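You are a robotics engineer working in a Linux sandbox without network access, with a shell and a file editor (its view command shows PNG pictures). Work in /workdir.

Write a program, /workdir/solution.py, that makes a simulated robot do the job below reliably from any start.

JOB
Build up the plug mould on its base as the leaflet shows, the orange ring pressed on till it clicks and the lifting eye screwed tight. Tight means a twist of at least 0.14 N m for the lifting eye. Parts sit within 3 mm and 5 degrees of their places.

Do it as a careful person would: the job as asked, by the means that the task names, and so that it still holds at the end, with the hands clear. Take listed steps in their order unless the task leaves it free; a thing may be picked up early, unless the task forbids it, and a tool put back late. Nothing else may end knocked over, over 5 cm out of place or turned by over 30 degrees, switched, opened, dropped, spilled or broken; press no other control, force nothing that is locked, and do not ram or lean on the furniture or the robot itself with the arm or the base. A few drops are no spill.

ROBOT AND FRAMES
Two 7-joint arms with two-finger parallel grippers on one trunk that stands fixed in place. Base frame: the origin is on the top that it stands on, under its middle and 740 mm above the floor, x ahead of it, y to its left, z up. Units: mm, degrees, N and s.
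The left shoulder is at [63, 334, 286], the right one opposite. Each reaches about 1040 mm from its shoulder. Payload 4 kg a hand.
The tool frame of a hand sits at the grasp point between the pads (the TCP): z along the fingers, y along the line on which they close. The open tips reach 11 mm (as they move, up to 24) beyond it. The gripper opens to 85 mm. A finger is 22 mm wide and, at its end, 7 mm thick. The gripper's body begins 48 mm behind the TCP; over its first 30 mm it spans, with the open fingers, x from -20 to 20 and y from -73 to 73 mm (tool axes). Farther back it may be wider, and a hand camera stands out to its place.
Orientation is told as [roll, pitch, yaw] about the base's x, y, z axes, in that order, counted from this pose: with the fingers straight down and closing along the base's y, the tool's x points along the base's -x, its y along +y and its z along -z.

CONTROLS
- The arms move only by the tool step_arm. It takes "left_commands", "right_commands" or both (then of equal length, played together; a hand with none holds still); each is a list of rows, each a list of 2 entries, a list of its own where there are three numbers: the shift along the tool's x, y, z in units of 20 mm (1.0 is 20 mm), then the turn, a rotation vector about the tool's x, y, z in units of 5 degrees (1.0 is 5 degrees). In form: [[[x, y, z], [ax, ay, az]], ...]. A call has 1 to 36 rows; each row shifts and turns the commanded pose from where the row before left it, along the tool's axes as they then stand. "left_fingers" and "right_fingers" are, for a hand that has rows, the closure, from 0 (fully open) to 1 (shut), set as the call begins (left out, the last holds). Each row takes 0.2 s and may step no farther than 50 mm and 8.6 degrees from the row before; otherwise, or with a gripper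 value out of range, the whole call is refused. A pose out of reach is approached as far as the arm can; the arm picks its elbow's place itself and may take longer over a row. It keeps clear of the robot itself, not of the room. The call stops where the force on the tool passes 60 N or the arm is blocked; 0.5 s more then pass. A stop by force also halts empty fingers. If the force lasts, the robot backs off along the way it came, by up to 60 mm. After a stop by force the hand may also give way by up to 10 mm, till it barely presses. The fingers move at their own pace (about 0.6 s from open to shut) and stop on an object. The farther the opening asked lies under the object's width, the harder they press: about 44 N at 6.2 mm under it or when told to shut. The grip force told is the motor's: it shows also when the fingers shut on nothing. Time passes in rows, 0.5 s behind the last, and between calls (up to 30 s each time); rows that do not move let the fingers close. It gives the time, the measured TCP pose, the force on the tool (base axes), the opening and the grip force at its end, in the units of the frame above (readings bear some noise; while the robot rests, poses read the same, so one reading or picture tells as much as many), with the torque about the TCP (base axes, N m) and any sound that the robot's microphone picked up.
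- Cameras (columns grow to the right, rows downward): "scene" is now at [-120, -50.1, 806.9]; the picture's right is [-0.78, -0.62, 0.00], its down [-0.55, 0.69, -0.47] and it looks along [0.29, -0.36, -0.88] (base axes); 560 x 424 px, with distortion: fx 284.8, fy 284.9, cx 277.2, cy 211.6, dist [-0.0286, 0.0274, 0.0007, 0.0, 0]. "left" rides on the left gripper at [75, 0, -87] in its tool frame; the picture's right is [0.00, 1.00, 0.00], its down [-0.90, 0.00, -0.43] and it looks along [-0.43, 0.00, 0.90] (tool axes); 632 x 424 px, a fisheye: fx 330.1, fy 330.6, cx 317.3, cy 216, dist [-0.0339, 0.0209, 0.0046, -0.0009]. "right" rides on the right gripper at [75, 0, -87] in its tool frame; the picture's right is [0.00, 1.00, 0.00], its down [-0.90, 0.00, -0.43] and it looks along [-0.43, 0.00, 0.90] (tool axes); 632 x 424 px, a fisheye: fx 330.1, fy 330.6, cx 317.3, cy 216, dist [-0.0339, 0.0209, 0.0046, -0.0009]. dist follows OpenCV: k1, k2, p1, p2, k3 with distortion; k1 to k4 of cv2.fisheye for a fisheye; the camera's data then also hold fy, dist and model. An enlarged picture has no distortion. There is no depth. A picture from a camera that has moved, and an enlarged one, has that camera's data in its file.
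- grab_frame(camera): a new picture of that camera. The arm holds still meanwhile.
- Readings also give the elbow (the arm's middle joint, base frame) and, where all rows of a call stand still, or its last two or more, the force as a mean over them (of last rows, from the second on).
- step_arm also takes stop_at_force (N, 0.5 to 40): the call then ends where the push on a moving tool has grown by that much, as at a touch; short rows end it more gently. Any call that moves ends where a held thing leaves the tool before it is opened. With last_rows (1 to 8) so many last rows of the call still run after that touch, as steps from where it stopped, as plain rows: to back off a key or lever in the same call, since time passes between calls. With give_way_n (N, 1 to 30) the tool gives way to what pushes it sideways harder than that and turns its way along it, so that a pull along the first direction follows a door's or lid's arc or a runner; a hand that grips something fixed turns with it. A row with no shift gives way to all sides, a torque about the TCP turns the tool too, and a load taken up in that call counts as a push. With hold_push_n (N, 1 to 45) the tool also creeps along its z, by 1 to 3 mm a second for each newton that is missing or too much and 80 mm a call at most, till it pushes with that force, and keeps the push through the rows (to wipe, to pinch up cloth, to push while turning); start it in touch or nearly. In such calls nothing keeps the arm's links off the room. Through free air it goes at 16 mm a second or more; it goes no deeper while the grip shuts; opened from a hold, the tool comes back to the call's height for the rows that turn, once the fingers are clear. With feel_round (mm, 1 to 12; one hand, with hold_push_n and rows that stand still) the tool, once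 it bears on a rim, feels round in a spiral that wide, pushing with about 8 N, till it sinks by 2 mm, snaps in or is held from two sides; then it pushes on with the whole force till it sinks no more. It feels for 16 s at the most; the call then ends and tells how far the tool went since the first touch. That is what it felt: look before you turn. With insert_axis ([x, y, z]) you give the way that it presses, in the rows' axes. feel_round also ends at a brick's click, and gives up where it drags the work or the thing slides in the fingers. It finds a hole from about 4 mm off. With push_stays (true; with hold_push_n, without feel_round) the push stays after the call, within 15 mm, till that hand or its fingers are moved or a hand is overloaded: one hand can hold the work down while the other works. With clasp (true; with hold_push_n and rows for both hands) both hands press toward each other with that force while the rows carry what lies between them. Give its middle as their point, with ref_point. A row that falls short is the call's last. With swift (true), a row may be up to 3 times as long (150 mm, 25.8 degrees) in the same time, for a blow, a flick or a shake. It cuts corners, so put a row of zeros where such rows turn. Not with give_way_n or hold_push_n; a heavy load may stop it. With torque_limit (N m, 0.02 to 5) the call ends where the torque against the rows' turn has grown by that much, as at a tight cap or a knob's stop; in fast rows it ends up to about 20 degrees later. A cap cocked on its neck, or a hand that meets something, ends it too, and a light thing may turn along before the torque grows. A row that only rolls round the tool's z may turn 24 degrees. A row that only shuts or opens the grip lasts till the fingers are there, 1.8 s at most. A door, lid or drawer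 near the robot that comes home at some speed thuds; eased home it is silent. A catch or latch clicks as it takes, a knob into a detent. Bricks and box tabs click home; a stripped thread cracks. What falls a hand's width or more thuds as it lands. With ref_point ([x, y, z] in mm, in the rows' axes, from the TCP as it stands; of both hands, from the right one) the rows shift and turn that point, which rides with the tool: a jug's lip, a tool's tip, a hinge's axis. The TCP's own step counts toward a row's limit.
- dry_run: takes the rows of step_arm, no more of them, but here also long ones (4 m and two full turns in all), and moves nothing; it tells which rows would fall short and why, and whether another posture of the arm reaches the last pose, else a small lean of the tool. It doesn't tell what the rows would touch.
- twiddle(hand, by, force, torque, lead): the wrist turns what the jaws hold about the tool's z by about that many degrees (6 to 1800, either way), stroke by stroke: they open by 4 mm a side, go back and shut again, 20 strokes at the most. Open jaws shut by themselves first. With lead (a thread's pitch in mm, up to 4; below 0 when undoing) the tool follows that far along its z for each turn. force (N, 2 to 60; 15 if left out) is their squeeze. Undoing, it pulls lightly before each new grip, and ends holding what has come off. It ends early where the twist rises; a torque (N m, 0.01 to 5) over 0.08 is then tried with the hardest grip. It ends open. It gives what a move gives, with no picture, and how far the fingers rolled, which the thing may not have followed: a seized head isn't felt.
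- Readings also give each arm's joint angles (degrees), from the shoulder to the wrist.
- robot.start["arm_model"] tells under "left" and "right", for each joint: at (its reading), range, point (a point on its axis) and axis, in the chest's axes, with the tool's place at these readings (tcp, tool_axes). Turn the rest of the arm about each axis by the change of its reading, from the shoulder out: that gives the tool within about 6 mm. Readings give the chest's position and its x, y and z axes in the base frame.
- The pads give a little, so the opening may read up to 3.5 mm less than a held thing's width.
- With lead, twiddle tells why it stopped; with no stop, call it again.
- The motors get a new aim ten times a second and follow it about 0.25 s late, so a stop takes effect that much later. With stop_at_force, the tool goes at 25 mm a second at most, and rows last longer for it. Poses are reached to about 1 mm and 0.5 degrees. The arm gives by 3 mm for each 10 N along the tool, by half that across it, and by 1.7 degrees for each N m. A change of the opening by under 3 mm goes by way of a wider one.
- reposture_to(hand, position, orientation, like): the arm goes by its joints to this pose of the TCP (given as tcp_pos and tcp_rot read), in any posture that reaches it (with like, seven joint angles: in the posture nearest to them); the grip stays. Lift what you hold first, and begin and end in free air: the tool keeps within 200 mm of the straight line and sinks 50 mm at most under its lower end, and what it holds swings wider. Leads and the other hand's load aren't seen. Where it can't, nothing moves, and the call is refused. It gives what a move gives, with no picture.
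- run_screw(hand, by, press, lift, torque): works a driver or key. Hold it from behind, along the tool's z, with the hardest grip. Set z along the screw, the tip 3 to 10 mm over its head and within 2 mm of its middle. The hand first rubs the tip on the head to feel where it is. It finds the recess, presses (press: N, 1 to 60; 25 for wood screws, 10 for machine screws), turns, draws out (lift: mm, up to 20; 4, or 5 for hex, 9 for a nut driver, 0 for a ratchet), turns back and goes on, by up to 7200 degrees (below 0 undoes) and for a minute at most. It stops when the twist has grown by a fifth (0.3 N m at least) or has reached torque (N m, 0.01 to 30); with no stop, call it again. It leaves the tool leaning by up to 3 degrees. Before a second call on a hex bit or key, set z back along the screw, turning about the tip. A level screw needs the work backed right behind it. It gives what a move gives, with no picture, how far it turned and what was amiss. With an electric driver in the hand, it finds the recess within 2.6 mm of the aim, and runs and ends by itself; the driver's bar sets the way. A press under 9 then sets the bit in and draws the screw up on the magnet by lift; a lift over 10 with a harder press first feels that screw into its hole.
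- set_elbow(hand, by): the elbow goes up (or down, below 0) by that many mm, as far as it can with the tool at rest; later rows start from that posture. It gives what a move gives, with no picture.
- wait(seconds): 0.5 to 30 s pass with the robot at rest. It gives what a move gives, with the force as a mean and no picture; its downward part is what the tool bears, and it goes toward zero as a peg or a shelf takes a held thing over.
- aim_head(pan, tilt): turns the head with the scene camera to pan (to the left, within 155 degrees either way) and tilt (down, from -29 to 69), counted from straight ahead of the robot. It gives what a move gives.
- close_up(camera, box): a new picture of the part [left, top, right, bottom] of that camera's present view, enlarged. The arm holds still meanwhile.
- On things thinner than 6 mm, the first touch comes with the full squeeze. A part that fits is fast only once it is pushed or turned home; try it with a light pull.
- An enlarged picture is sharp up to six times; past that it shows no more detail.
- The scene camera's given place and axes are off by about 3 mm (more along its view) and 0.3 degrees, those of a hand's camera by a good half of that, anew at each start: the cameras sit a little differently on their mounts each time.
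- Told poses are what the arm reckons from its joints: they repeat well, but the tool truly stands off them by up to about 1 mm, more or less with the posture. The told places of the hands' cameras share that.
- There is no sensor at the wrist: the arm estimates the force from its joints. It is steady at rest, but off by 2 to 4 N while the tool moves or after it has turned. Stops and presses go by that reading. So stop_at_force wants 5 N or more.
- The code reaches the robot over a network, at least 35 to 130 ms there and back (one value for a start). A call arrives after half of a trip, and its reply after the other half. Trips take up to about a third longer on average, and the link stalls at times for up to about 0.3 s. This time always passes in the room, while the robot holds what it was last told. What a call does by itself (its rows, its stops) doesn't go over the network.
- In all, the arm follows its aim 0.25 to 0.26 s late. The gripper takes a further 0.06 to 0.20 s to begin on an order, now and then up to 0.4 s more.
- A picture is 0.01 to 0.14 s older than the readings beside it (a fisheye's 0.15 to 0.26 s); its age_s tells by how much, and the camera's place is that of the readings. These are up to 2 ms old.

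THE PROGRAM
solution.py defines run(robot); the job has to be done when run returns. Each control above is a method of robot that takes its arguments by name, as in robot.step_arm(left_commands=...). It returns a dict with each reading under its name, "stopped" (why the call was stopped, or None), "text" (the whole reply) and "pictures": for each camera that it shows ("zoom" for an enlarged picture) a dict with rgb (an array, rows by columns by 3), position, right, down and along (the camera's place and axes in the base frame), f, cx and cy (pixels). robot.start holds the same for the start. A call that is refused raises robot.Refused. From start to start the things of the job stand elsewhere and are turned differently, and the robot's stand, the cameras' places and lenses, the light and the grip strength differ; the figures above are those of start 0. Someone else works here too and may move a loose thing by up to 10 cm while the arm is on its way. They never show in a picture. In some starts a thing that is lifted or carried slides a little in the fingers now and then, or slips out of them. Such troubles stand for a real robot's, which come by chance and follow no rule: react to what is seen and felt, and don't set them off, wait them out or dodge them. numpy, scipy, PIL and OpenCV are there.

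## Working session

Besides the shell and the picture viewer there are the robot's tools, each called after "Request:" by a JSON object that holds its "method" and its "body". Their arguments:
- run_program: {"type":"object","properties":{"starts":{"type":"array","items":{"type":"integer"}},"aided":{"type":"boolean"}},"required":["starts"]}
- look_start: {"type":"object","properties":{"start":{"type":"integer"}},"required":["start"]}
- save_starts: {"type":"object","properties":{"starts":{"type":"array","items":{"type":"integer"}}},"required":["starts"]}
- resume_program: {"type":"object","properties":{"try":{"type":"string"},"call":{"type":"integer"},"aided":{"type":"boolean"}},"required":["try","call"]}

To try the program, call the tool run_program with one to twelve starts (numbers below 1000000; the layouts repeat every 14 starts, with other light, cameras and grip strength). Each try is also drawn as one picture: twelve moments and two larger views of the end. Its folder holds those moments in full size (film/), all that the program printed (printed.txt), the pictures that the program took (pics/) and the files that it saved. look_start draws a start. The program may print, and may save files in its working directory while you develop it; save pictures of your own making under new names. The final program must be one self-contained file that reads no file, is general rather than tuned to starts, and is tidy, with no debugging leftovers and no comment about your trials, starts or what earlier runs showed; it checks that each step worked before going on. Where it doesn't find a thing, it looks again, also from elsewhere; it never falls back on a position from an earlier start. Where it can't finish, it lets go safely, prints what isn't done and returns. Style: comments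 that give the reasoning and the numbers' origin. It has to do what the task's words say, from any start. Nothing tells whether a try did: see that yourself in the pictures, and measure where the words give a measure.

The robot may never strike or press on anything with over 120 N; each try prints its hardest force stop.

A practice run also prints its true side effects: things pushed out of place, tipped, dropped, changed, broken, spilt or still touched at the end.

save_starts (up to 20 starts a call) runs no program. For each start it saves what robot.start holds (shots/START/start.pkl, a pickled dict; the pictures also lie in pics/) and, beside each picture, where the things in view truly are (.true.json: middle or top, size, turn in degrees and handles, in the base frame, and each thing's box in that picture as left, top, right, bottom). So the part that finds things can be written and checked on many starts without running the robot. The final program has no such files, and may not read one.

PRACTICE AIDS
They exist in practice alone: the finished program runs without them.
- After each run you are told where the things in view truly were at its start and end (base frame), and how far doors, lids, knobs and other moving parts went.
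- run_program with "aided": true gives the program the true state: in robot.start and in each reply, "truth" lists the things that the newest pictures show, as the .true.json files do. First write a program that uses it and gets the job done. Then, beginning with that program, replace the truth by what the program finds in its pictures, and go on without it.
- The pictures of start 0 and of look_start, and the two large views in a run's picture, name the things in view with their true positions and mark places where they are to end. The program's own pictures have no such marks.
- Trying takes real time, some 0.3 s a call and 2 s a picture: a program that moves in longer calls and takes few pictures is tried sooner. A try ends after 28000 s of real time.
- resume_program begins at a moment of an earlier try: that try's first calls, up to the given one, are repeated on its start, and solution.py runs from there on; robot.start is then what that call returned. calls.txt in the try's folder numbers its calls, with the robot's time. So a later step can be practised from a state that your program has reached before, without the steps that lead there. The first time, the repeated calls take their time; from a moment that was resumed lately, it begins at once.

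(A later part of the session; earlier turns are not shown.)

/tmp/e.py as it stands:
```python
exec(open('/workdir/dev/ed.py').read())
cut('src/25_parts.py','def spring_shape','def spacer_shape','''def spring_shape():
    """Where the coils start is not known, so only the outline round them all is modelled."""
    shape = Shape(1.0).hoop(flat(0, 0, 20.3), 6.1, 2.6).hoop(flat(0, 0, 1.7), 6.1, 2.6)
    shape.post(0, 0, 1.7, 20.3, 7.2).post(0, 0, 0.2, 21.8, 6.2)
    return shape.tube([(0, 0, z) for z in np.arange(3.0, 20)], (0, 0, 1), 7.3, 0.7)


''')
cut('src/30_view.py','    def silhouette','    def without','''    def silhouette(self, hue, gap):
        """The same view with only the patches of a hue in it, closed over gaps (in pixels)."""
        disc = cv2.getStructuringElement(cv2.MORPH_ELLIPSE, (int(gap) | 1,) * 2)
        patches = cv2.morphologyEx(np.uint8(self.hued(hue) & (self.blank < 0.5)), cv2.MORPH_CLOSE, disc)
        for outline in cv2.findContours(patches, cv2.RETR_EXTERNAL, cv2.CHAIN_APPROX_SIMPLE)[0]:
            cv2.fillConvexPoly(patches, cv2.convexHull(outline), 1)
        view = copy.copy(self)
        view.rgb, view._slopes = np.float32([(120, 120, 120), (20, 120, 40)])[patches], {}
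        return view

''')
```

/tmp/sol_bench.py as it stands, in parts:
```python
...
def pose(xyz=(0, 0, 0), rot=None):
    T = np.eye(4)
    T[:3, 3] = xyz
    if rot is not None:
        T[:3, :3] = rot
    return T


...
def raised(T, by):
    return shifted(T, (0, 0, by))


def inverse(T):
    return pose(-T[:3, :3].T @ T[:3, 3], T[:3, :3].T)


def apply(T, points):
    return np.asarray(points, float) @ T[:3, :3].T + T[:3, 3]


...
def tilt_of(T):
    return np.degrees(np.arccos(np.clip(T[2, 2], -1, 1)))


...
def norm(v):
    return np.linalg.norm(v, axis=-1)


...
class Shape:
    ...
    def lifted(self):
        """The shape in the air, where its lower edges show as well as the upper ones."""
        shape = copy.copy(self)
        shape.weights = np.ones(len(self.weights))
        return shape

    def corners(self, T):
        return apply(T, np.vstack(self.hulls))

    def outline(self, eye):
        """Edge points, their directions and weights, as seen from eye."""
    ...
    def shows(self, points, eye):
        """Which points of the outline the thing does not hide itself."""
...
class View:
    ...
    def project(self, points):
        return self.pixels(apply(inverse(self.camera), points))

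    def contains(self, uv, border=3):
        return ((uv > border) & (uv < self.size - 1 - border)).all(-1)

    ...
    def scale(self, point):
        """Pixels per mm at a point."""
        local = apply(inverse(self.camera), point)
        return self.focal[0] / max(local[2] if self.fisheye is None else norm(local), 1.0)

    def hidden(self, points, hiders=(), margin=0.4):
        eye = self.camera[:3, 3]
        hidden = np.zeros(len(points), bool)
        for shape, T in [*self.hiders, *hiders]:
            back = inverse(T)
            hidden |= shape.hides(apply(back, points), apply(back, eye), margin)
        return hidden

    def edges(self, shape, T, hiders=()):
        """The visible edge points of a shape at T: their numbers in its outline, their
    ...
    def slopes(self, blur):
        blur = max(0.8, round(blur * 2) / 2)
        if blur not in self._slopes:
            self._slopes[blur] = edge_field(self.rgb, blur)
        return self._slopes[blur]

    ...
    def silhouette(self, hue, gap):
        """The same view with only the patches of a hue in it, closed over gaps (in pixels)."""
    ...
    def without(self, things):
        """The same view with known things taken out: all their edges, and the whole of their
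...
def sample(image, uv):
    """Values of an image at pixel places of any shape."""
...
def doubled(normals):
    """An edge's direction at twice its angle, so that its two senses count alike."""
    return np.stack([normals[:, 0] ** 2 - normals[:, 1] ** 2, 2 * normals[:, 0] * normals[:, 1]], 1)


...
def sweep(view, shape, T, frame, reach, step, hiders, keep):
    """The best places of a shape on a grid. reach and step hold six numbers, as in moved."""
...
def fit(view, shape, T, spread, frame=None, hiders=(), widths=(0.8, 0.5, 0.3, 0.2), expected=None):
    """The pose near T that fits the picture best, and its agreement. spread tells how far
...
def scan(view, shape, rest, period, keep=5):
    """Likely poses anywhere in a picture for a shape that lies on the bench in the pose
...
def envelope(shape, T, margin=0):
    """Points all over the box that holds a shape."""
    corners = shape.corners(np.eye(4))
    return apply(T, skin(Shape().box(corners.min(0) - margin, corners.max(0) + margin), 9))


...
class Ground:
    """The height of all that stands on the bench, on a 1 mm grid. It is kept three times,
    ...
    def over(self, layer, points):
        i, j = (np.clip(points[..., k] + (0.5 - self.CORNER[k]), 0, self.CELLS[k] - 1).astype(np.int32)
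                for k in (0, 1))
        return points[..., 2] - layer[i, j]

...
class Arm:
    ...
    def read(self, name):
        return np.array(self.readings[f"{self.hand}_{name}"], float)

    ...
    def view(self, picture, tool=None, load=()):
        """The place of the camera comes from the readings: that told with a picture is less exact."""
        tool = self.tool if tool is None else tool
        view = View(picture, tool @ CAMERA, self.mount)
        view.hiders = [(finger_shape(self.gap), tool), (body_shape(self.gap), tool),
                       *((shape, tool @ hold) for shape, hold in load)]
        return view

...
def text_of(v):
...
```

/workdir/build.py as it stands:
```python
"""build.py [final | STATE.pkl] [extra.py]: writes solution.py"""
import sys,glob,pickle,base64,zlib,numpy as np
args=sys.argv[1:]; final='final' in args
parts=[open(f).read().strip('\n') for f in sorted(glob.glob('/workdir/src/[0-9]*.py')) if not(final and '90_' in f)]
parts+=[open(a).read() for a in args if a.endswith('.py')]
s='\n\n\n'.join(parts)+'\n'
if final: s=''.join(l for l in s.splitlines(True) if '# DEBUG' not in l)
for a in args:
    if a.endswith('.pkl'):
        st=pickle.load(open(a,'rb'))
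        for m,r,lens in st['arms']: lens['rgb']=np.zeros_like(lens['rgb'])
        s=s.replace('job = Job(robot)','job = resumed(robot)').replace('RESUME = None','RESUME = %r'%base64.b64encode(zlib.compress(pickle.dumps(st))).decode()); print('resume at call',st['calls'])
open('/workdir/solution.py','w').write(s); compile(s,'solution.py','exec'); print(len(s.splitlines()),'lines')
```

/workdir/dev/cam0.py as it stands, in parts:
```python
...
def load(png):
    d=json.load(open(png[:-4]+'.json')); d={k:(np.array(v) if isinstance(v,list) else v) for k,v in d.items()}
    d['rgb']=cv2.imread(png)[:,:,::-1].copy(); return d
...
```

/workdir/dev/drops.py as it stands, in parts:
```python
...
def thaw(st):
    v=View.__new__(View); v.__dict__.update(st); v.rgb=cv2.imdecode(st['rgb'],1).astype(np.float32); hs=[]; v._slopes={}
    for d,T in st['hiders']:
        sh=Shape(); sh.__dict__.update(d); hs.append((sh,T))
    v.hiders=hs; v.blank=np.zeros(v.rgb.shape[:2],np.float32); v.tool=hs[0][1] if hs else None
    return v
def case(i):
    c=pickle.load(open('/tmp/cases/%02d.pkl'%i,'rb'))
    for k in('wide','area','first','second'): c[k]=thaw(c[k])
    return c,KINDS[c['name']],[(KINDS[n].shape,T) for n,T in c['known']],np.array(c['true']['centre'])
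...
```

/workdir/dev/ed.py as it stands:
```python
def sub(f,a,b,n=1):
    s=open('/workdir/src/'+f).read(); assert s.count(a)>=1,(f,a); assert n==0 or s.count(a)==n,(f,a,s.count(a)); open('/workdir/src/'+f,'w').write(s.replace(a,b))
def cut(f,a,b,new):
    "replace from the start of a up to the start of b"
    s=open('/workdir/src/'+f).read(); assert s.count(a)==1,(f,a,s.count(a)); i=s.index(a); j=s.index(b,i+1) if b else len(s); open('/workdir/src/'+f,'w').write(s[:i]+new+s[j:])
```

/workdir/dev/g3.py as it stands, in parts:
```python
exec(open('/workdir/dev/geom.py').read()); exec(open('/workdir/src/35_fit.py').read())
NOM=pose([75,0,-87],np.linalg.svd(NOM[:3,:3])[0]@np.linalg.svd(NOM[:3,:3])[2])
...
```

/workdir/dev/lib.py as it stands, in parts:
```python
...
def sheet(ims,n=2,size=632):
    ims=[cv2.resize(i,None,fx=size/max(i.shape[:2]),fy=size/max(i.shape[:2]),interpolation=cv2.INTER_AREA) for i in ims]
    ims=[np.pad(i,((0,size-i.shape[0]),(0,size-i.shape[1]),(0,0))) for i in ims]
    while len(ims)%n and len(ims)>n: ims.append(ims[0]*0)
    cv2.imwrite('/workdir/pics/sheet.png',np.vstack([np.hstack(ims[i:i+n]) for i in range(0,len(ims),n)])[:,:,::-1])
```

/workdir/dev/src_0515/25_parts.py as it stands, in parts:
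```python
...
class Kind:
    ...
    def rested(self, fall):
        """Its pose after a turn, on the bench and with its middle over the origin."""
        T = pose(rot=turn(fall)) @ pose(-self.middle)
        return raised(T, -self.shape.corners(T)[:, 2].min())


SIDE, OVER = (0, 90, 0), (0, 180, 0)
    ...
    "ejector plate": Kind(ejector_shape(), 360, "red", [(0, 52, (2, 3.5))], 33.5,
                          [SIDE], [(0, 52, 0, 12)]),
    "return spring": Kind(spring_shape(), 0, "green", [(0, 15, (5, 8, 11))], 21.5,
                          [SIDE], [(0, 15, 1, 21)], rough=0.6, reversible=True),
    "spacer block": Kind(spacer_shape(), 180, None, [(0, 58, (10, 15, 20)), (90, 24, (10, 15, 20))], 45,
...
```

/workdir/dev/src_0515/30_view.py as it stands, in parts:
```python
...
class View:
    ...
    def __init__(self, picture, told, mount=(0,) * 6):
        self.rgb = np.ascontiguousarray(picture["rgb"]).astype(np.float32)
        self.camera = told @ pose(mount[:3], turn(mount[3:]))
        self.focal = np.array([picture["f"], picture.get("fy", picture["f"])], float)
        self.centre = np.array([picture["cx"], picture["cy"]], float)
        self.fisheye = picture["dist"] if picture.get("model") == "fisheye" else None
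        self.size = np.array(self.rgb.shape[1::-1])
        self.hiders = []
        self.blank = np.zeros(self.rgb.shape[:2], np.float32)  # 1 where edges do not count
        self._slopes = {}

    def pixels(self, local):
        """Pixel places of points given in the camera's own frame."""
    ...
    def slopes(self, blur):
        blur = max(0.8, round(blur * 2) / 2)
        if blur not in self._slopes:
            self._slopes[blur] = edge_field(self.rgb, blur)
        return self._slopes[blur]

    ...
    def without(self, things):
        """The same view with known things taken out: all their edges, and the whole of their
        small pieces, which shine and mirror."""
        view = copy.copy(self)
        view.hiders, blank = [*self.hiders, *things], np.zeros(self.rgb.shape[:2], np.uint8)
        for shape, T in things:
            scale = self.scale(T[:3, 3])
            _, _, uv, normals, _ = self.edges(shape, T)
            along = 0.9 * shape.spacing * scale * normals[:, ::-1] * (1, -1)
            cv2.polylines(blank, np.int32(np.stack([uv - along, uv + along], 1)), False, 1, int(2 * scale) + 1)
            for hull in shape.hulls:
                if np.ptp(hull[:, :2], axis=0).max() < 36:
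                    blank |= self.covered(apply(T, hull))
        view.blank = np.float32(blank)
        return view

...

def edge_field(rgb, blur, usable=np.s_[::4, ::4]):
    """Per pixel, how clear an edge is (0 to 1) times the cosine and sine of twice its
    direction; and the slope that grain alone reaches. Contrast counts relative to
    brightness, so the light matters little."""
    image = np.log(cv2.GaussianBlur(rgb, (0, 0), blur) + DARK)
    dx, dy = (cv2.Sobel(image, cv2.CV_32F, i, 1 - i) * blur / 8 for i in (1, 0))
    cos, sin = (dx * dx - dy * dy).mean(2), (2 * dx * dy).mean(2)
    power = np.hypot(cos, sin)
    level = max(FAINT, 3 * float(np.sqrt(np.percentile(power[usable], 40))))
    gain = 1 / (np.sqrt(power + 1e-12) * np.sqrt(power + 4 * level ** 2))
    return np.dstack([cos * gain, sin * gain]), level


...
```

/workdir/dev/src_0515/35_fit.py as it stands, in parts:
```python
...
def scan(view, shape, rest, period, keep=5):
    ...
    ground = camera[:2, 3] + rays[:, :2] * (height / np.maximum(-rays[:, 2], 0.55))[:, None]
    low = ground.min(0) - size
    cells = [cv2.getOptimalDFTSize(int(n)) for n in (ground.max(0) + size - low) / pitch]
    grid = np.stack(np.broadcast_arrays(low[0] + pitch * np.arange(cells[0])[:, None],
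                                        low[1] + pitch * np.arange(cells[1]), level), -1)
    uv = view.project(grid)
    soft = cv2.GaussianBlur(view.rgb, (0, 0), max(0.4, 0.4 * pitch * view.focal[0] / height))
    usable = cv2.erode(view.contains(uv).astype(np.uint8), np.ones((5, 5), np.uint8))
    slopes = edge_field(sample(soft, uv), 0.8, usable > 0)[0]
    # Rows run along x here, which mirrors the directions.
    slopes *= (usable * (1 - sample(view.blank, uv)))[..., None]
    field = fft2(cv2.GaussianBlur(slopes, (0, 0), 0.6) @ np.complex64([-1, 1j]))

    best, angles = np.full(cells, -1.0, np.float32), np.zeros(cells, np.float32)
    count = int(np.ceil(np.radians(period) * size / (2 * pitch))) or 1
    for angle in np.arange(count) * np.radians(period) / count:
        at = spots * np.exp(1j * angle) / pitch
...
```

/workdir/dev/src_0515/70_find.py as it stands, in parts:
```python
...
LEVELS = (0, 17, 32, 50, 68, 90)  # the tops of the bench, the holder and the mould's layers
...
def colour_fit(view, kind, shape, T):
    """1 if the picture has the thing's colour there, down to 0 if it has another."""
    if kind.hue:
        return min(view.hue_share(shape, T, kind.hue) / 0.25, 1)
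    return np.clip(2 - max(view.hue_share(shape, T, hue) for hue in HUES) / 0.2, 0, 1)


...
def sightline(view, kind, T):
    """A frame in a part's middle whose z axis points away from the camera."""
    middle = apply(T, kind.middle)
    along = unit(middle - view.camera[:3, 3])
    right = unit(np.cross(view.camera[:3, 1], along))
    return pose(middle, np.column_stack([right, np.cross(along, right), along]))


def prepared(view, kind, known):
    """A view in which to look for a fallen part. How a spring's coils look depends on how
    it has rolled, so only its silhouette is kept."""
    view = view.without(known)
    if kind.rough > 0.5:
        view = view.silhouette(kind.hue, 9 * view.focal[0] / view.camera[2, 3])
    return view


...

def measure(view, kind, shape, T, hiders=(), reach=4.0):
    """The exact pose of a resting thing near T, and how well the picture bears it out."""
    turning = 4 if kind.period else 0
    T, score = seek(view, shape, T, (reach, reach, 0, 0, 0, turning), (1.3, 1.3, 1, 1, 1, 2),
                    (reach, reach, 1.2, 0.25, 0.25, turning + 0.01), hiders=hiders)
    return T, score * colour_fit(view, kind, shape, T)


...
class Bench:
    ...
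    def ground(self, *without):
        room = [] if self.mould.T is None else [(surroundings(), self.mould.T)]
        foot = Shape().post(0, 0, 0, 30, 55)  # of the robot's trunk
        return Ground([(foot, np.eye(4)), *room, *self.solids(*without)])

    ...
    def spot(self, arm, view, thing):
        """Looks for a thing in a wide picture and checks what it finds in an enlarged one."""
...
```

View /workdir/pics/sheet.png

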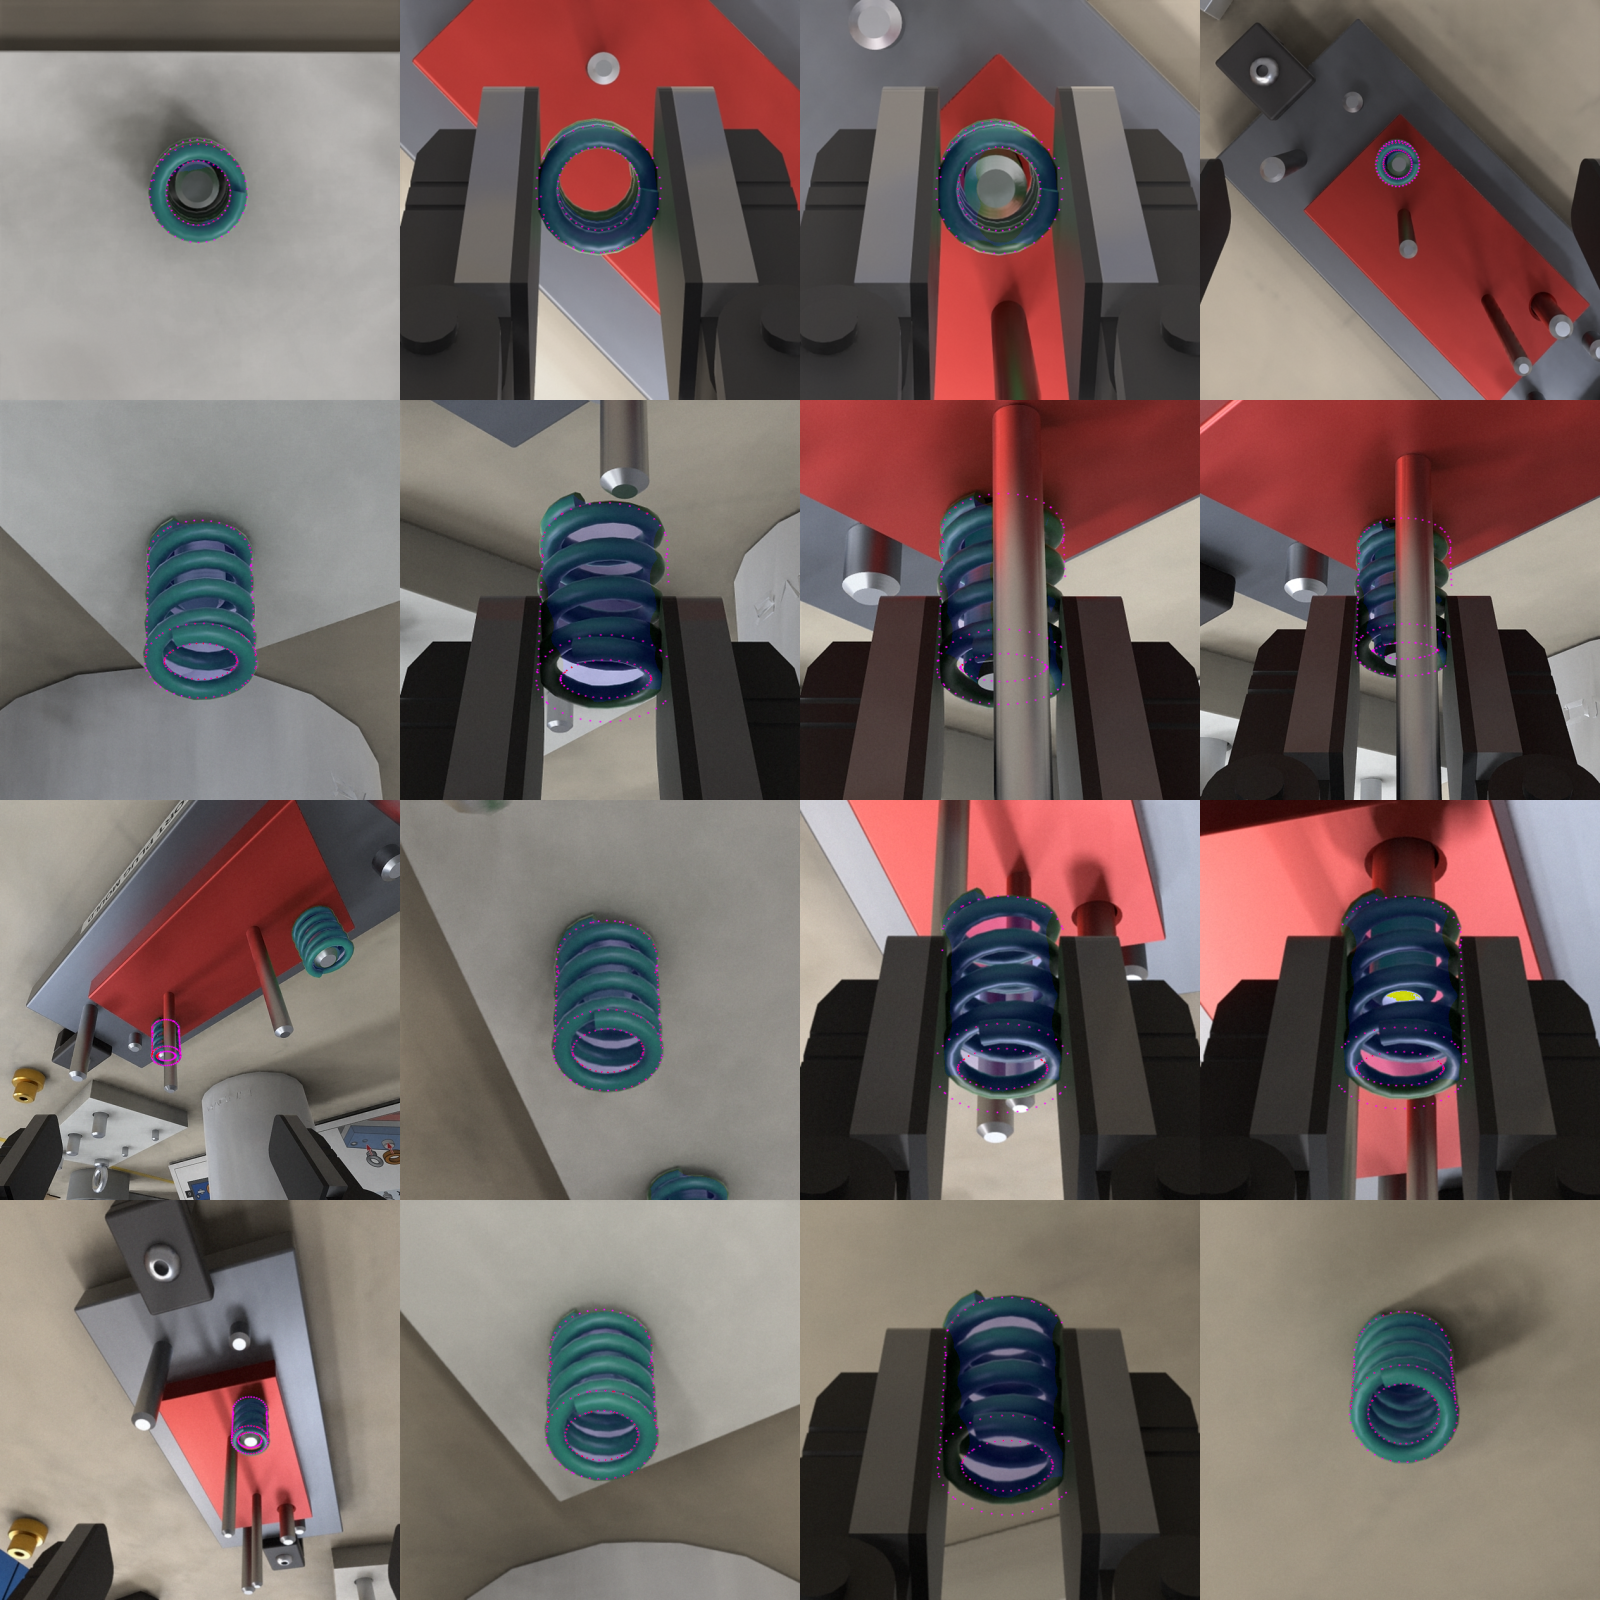

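```bash
cd /workdir; sed -i "s#'src/#'#" /tmp/e.py; python3 /tmp/e.py; python3 build.py; ulimit -v 1800000; python3 dev/t_spring.py 14 15 16 19 20 22 | sed 's/old \[[^]]*\]//'
```

```text
2118 lines
14 46 seen  0.99  prior [0.05 -0.23 0.13] new [0.16 0.05 1.99] tilt 0.8 0.1 0
14 53 held  0.92  prior [-0.49 0.49 -0.22] new [-0.53 1.84 0.43] tilt 9.5 0.4 0
14 57 held  0.87  prior [-0.59 0.07 -0.27] new [-0.98 -0.26 1.41] tilt 2.4 0.3 0
14 61 place 0.97  prior [-0.06 0.47 -3.09] new [-0.16 0.56 2.31] tilt 0.7 0.3 0
14 67 seen  0.84  prior [-0.48 0.72 0.78] new [-0.40 0.55 2.41] tilt 0.3 0.1 0
14 74 held  0.81  prior [-0.54 0.83 1.40] new [-0.59 0.89 7.07] tilt 5.9 0.2 1
14 78 held  0.30  prior [-0.60 0.57 1.03] new [-0.61 0.08 3.62] tilt 7.8 0.4 1
14 79 held  0.28  prior [-0.60 0.56 1.03] new [-0.44 0.40 1.71] tilt 1.9 0.4 1
14 83 place 0.49  prior [-0.61 0.42 1.60] new [-0.66 0.99 10.10] tilt 0.9 0.9 0
15 49 seen  0.80  prior [-0.61 0.50 -0.50] new [-0.55 0.40 1.87] tilt 0.2 0.1 0
15 57 held  0.62  prior [-0.08 0.38 -0.34] new [-0.51 -0.53 3.78] tilt 9.0 0.2 1
15 61 held  0.72  prior [-0.06 0.49 -0.90] new [-0.75 -0.45 8.81] tilt 7.9 0.2 1
15 65 place 0.81  prior [0.17 0.86 -0.07] new [0.01 0.75 11.72] tilt 0.4 0.1 0
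15 71 seen  0.76  prior [-0.44 -0.11 0.43] new [-0.48 -0.40 0.67] tilt 0.3 0.1 0
15 78 held  0.65  prior [0.04 0.60 1.20] new [-0.31 0.50 5.90] tilt 1.3 0.1 0
15 88 seen  0.81  prior [0.33 0.35 1.32] new [0.17 0.23 1.60] tilt 0.4 0.1 0
15 95 held  0.67  prior [-0.61 0.39 1.02] new [-0.61 0.40 -3.49] tilt 6.9 0.1 1
15 99 held  0.23  prior [0.78 0.40 1.14] new [0.65 -0.14 2.14] tilt 5.1 0.1 1
15 103 place 0.63  prior [0.36 0.46 -0.34] new [0.26 0.64 4.23] tilt 0.8 0.6 0
16 64 seen  0.80  prior [0.59 -1.04 0.96] new [0.59 -0.36 2.09] tilt 0.3 0.1 0
16 72 held  0.71  prior [0.37 -1.18 0.90] new [0.12 -0.53 7.99] tilt 2.3 0.4 1
16 76 held  0.71  prior [0.05 -1.23 1.18] new [-0.64 -0.56 10.29] tilt 8.4 0.4 1
16 80 place 0.69  prior [0.07 0.14 0.60] new [-0.11 -0.12 11.20] tilt 0.2 0.3 0
16 86 seen  0.81  prior [-0.41 -1.38 0.39] new [-0.40 -0.51 0.79] tilt 0.3 0.0 0
16 93 held  0.67  prior [-0.06 -1.85 -0.86] new [-0.13 0.16 -3.93] tilt 8.1 0.1 1
16 97 held  0.38  prior [0.49 -1.94 0.06] new [0.79 -0.02 0.36] tilt 2.4 0.0 1
16 101 place 0.64  prior [0.37 0.47 -1.33] new [0.35 0.56 2.04] tilt 0.4 0.1 0
19 42 seen  0.99  prior [0.29 -0.06 0.07] new [0.32 0.12 1.91] tilt 0.7 0.0 0
19 49 held  0.99  prior [0.16 0.75 -0.66] new [0.27 0.63 1.06] tilt 2.0 0.3 2
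19 53 held  0.83  prior [-0.17 0.27 -0.10] new [-0.21 0.07 0.89] tilt 1.9 0.2 1
19 57 place 0.98  prior [0.40 0.58 -2.52] new [0.29 0.69 2.50] tilt 0.4 0.2 0
19 62 seen  0.80  prior [-0.00 -0.05 -0.15] new [0.02 -0.05 2.05] tilt 0.3 0.1 0
19 71 held  0.63  prior [0.22 -0.21 -0.19] new [0.57 -0.19 0.84] tilt 7.4 0.2 0
19 81 seen  0.79  prior [-0.43 -0.08 1.10] new [-0.51 0.04 2.28] tilt 0.4 0.2 0
19 88 held  0.84  prior [-0.39 -0.50 1.14] new [-0.38 -1.17 -8.89] tilt 8.2 0.2 0
19 92 held  0.78  prior [0.33 0.85 1.29] new [0.41 0.18 -7.91] tilt 8.0 0.3 0
19 96 place 0.78  prior [0.42 0.63 -2.53] new [0.28 0.48 2.46] tilt 0.8 0.3 0
20 43 seen  0.81  prior [0.20 -0.78 3.49] new [-0.03 -0.63 2.74] tilt 0.1 0.1 0
20 50 held  0.51  prior [-0.60 -0.94 1.59] new [-0.59 -0.61 3.04] tilt 5.7 0.2 0
20 51 held  0.46  prior [0.41 -0.94 1.59] new [0.25 -0.17 -1.52] tilt 5.7 0.2 0
20 55 held  0.60  prior [-0.45 -0.98 1.38] new [-0.37 -0.49 2.63] tilt 5.4 0.5 1
20 56 held  0.43  prior [-0.45 -0.99 1.37] new [-0.70 -0.10 -1.24] tilt 5.9 0.5 1
20 60 place 0.78  prior [-0.12 0.30 0.48] new [-0.02 0.24 4.79] tilt 0.4 0.3 0
20 68 seen  0.78  prior [0.33 -0.42 1.10] new [0.24 -0.15 2.44] tilt 0.4 0.1 0
20 75 held  0.72  prior [0.16 -0.35 1.12] new [0.06 -0.86 -5.33] tilt 5.7 0.3 0
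20 79 held  0.68  prior [0.15 0.41 1.62] new [-0.05 0.01 -3.95] tilt 6.0 0.3 0
20 83 place 0.80  prior [-0.14 -0.64 -1.75] new [-0.25 -0.51 2.45] tilt 1.1 0.5 0
```

```bash
cd /workdir; cat > /tmp/e.py <<'EOF'
exec(open('/workdir/dev/ed.py').read())
cut('70_find.py','def prepared','def measure','''def prepared(view, kind, spot):
    """A view in which to fit a part near a spot. How a spring's coils look depends on how
    it is turned, so only its silhouette is kept."""
    return view.silhouette(kind.hue, 6 * view.scale(spot)) if kind.rough > 0.5 else view


def support(view, kind, T):
    """How well a picture bears out a fallen part. Any two parallel lines match a rod's
    sides, so the edges of each direction count alike; and as a few edges can match by
    chance, the score sinks with the share of them that is hidden."""
    shape, eye = kind.shape.lifted(), apply(inverse(T), view.camera[:3, 3])
    _, _, uv, normals, weights = view.edges(shape, T)
    if weights.sum() < 8:
        return 0.0
    points, _, whole = shape.outline(eye)
    share = min(weights.sum() / whole[shape.shows(points, eye)].sum() / 0.6, 1)
    ways = doubled(normals)
    matches = (sample(view.slopes(0.25 * view.scale(T[:3, 3]))[0], uv) * ways).sum(1)
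    balanced = weights * (1.001 - ways @ np.average(ways, 0, weights))
    return np.average(matches, 0, balanced) * share * colour_fit(view, kind, shape, T)


def tumbles(view, kind, ground):
    """Where a picture may show a part that has fallen, any way up, onto the bench or onto
    something else; the likeliest first. One picture tells the distance only by the size."""
    shape, found = kind.shape.lifted(), []
    step = np.degrees(6 / kind.size.max())  # moves its ends by 3 mm
    for fall, level in itertools.product([(0, 0, 0), *kind.falls], LEVELS):
        rest = raised(kind.rested(fall), level)
        period = 360 if abs(rest[2, 2]) < 0.99 else kind.period
        seeds = [T for T in scan(view, shape, rest, period, 9)
                 if ground.over(ground.body, envelope(shape, T)).min() < 8]
        for seed in seeds[:4]:
            for T in sweep(view, shape, seed, pose(apply(seed, kind.middle)),
                           (12, 12, 0, 0, 0, min(period / 2, 28 * step)), (1.5, 1.5, 1, 1, 1, step), (), 1):
                T, _ = fit(view, shape, T, (4, 4, kind.size.max() / 20, 10, 10, 10),
                           sightline(view, kind, T), widths=(1.5, 1, 0.6, 0.4))
                found.append((support(view, kind, T), T))
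    return sorted(found, key=lambda f: -f[0])


''')
sub('25_parts.py','[(0, 15, 1, 21)], rough=0.6','[(0, 15, 1, 21)], rough=1.0')
sub('25_parts.py','''[SIDE], [(0, 52, 0, 12)]),''','''[(115, 0, 0), (-115, 0, 0)], [(0, 52, 0, 12), (90, 49, 22, 62)]),''')
EOF
python3 /tmp/e.py; python3 build.py
cat > dev/t_tumble.py <<'EOF'
exec(open('/workdir/dev/drops.py').read())
import time
from multiprocessing import Pool
cv2.setNumThreads(1)
def one(i):
    c,kind,hid,mid=case(i); t=time.time(); v=prepared(c['area'].without(hid),kind,c['T0'][:3,3]*(1,1,0))
    F=tumbles(v,kind,Ground(hid)); uv=v.project(mid); sc=v.scale(mid)
    def off(T): return norm(v.project(kind.shape.corners(T).mean(0) if 'ejec' in c['name'] and 0 else apply(T,kind.middle))-uv)/sc
    good=[(r,s,T) for r,(s,T) in enumerate(F) if off(T)<4]
    bad=[s for s,T in F if off(T)>=20]
    print(i,c['name'],'t%d'%c['true']['tilt'],'z%.0f'%mid[2],'' if v.contains(uv,20) else 'OUT','|',*['r%d %.2f t%.0f dz%.0f;'%(r,s,tilt_of(T),apply(T,kind.middle)[2]-mid[2]) for r,s,T in good[:1]],'bad',np.round(bad[:2],2),'%.0fs'%(time.time()-t),flush=True)
    pickle.dump(F,open('/tmp/cases/F%02d.f'%i,'wb'))
if __name__=='__main__':
    I=[int(a) for a in sys.argv[1:]] or range(N)
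    with Pool(2) as p: R=p.map(one,I,1)
EOF
ulimit -v 1800000; timeout 500 python3 dev/t_tumble.py 0 2 5 9 10 16 25 30 36 37 39 47 50 54 60 61 66 73 77 82 83 84 | sort -n
```

```text
2124 lines
0 lifting eye t101 z8  | r0 0.65 t104 dz-4; bad [0.37 0.2 ] 19s
2 return spring t90 z25  | r0 0.85 t86 dz-7; bad [0.01] 4s
5 guide pillar t90 z6  | r0 0.68 t90 dz16; bad [0.45 0.4 ] 9s
9 core plate t24 z40  | r0 0.48 t15 dz-3; bad [0.24 0.22] 66s
10 guide pillar t90 z6  | r0 0.50 t93 dz15; bad [0.47 0.42] 7s
16 lifting eye t0 z44  | bad [0.35 0.32] 20s
25 guide pillar t90 z22  | r0 0.50 t93 dz2; bad [0.36 0.29] 8s
30 return spring t90 z25  | r0 0.75 t90 dz-7; bad [] 4s
36 lifting eye t131 z18  | r1 0.48 t124 dz-6; bad [0.27 0.24] 20s
37 guide pillar t90 z6  | bad [0.48 0.4 ] 10s
39 core insert t108 z10  | r0 0.72 t108 dz-1; bad [0.22 0.  ] 15s
47 guide pillar t90 z6  | r0 0.72 t91 dz1; bad [0.53 0.49] 7s
50 lifting eye t101 z26  | bad [0.28 0.26] 26s
54 ejector plate t115 z15  | bad [0.2  0.19] 69s
60 lifting eye t101 z26  | bad [0.24 0.21] 24s
61 guide pillar t90 z6  | r0 0.45 t94 dz-6; bad [0.44 0.44] 9s
66 return spring t90 z7  | r0 0.86 t100 dz-9; bad [0. 0.] 4s
73 lifting eye t0 z33  | r8 0.11 t116 dz-24; bad [0.01 0.  ] 17s
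77 lifting eye t101 z8  | r0 0.56 t103 dz-2; bad [0.26 0.24] 22s
82 guide pillar t90 z6  | r0 0.64 t89 dz-0; bad [0.43 0.38] 6s
83 return spring t90 z25  | r0 0.79 t87 dz-6; bad [] 6s
84 guide pillar t90 z6  | r0 0.60 t91 dz0; bad [0.57 0.57] 8s
```

```bash
cd /workdir; cat > /tmp/t.py <<'EOF'
exec(open('/workdir/dev/drops.py').read())
ims=[]
for i in map(int,sys.argv[1:]):
    c,kind,hid,mid=case(i); v=prepared(c['area'].without(hid),kind,mid); shape=kind.shape.lifted()
    F=pickle.load(open('/tmp/cases/F%02d.f'%i,'rb'))
    im=over(v,[(shape,T) for s,T in F[:3]]); im[v.blank>0.5]//=2; ims.append(im)
    sl=v.slopes(1.0)[0]; ims.append(np.uint8(np.clip(norm(sl)*255,0,255))[...,None].repeat(3,2))
    print(i,[(round(s,2),text_of(apply(T,kind.middle)-mid),round(tilt_of(T))) for s,T in F[:4]])
sheet(ims,4,400)
EOF
ulimit -v 1800000; python3 /tmp/t.py 16 73 50 60 37 54
```

```text
16 [(np.float64(0.35), '[-15.05 -15.06 -5.66]', 97), (np.float64(0.32), '[-15.25 -14.89 -7.68]', 96), (np.float64(0.26), '[-17.38 -16.00 -18.87]', 104), (np.float64(0.24), '[-16.73 -16.18 -6.44]', 109)]
73 [(np.float64(0.27), '[-11.90 -4.68 -4.84]', 96), (np.float64(0.26), '[-13.23 -7.72 -6.73]', 111), (np.float64(0.24), '[-12.38 -8.79 -10.28]', 106), (np.float64(0.24), '[-11.90 -7.77 -8.51]', 103)]
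50 [(np.float64(0.29), '[-13.49 3.93 6.92]', 105), (np.float64(0.29), '[-9.99 3.58 37.58]', 119), (np.float64(0.28), '[-12.85 -6.01 33.72]', 113), (np.float64(0.26), '[-22.79 -8.59 -3.29]', 109)]
60 [(np.float64(0.53), '[4.06 -10.40 -2.29]', 93), (np.float64(0.46), '[10.42 -9.36 -1.74]', 102), (np.float64(0.45), '[2.45 -9.10 1.77]', 102), (np.float64(0.45), '[2.44 -9.08 1.93]', 102)]
37 [(np.float64(0.63), '[3.64 -4.69 3.79]', 92), (np.float64(0.48), '[100.49 -27.05 14.24]', 91), (np.float64(0.4), '[110.43 -36.47 2.55]', 101), (np.float64(0.36), '[-14.62 64.95 33.95]', 75)]
54 [(np.float64(0.31), '[-0.13 17.70 -3.63]', 115), (np.float64(0.31), '[-0.13 17.70 -3.66]', 115), (np.float64(0.24), '[-4.07 -3.99 6.56]', 114), (np.float64(0.24), '[-4.07 -3.98 6.54]', 114)]
```

View /workdir/pics/sheet.png

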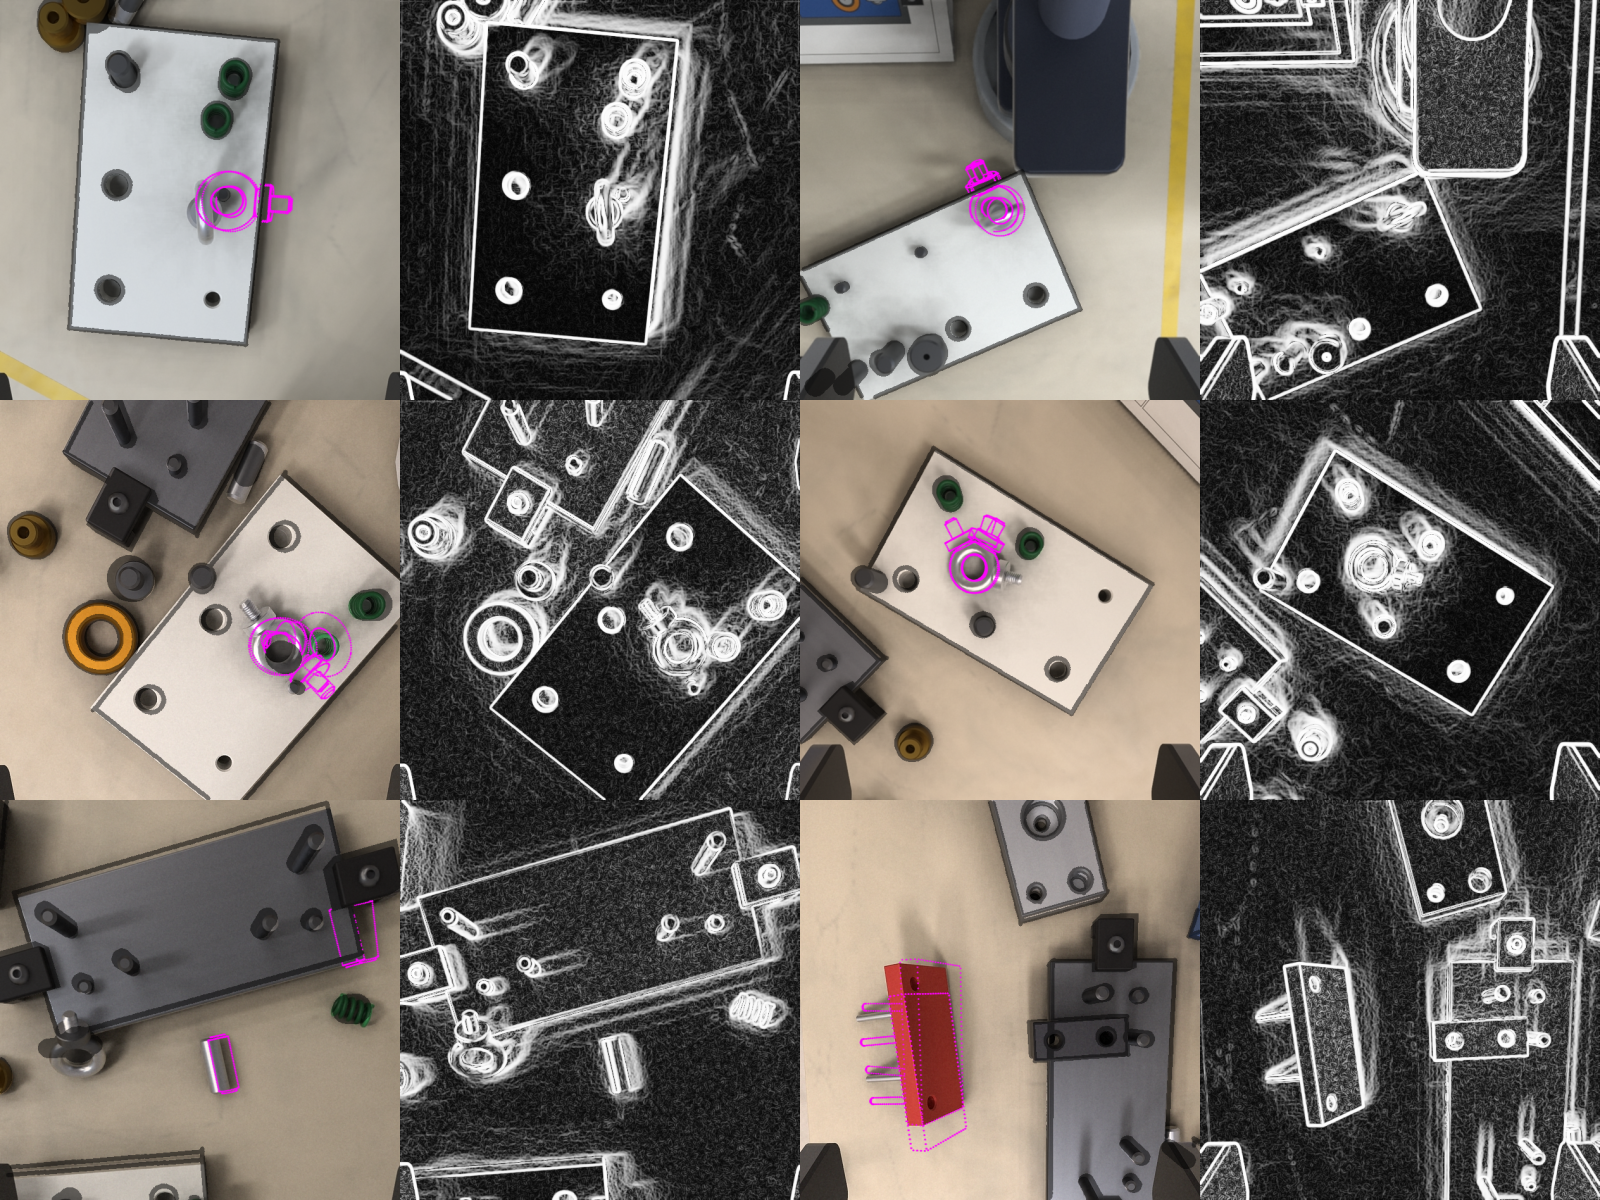

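```bash
cd /workdir; cat > /tmp/e.py <<'EOF'
exec(open('/workdir/dev/ed.py').read())
sub('30_view.py','''        self._slopes = {}

    def pixels''','''        self.sharp = False  # whether only sharp edges count
        self._slopes = {}

    def pixels''')
sub('30_view.py','edge_field(self.rgb, blur)','edge_field(self.rgb, blur, self.sharp)')
sub('30_view.py','def edge_field(rgb, blur, usable=np.s_[::4, ::4]):','def edge_field(rgb, blur, sharp, usable=np.s_[::4, ::4]):')
sub('30_view.py','''    gain = 1 / (np.sqrt(power + 1e-12) * np.sqrt(power + 4 * level ** 2))
''','''    slope = np.sqrt(power + 1e-12)
    gain = 1 / (slope * np.sqrt(power + 4 * level ** 2))
    if sharp:  # the rim of a shadow is hardly steeper than the slope round it
        gain *= np.clip(slope / cv2.GaussianBlur(slope, (0, 0), 4 * blur) - 0.6, 0, 1)
''')
sub('30_view.py','''        view.blank = np.float32(blank)
''','''        view.blank, view.sharp, view._slopes = np.float32(blank), True, {}
''')
sub('35_fit.py','0.8, usable > 0)','0.8, view.sharp, usable > 0)')
sub('70_find.py','''    shape, found = kind.shape.lifted(), []
    step''','''    shape, found, bare = kind.shape.lifted(), [], copy.copy(view)
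    bare.hiders = []  # which makes the sweeps faster
    step''')
sub('70_find.py','''sweep(view, shape, seed,''','''sweep(bare, shape, seed,''')
EOF
python3 /tmp/e.py; python3 build.py; sed -i 's/v._slopes={}$/v._slopes={}; v.sharp=False/' dev/drops.py; sed -i 's/v.hiders=hs;/v.hiders=hs; v.sharp=False;/' dev/lib.py
ulimit -v 1800000; timeout 500 python3 dev/t_tumble.py 0 2 5 9 10 16 25 30 36 37 39 47 50 54 60 61 66 73 77 82 83 84 | sort -n;  python3 /tmp/t.py 16 73 50 60 37 54 >/dev/null
```

```text
2129 lines
0 lifting eye t101 z8  | r0 0.53 t104 dz-4; bad [0.24 0.15] 6s
2 return spring t90 z25  | r0 0.54 t90 dz-3; bad [] 3s
5 guide pillar t90 z6  | r0 0.55 t89 dz15; bad [0.37 0.35] 7s
9 core plate t24 z40  | r0 0.33 t172 dz-4; bad [0.22 0.21] 19s
10 guide pillar t90 z6  | r1 0.26 t81 dz24; bad [0.26 0.16] 5s
16 lifting eye t0 z44  | r0 0.69 t0 dz-2; bad [0.14 0.12] 12s
25 guide pillar t90 z22  | r0 0.35 t90 dz2; bad [0.23 0.19] 5s
30 return spring t90 z25  | r0 0.62 t90 dz-7; bad [] 3s
36 lifting eye t131 z18  | r4 0.31 t107 dz4; bad [0.21 0.2 ] 11s
37 guide pillar t90 z6  | bad [0.42 0.4 ] 7s
39 core insert t108 z10  | r0 0.64 t108 dz-1; bad [0. 0.] 8s
47 guide pillar t90 z6  | r0 0.63 t90 dz1; bad [0.45 0.38] 5s
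50 lifting eye t101 z26  | bad [0.29 0.29] 15s
54 ejector plate t115 z15  | bad [0.21 0.21] 25s
60 lifting eye t101 z26  | r23 0.00 t92 dz-21; bad [0.12 0.12] 14s
61 guide pillar t90 z6  | bad [0.22 0.21] 4s
66 return spring t90 z7  | r0 0.65 t83 dz-7; bad [0.01 0.  ] 3s
73 lifting eye t0 z33  | bad [0.1  0.08] 8s
77 lifting eye t101 z8  | r0 0.43 t103 dz-2; bad [0.21 0.16] 14s
82 guide pillar t90 z6  | bad [0.37 0.3 ] 4s
83 return spring t90 z25  | r0 0.65 t89 dz-7; bad [0. 0.] 4s
84 guide pillar t90 z6  | bad [0.44 0.44] 6s
```

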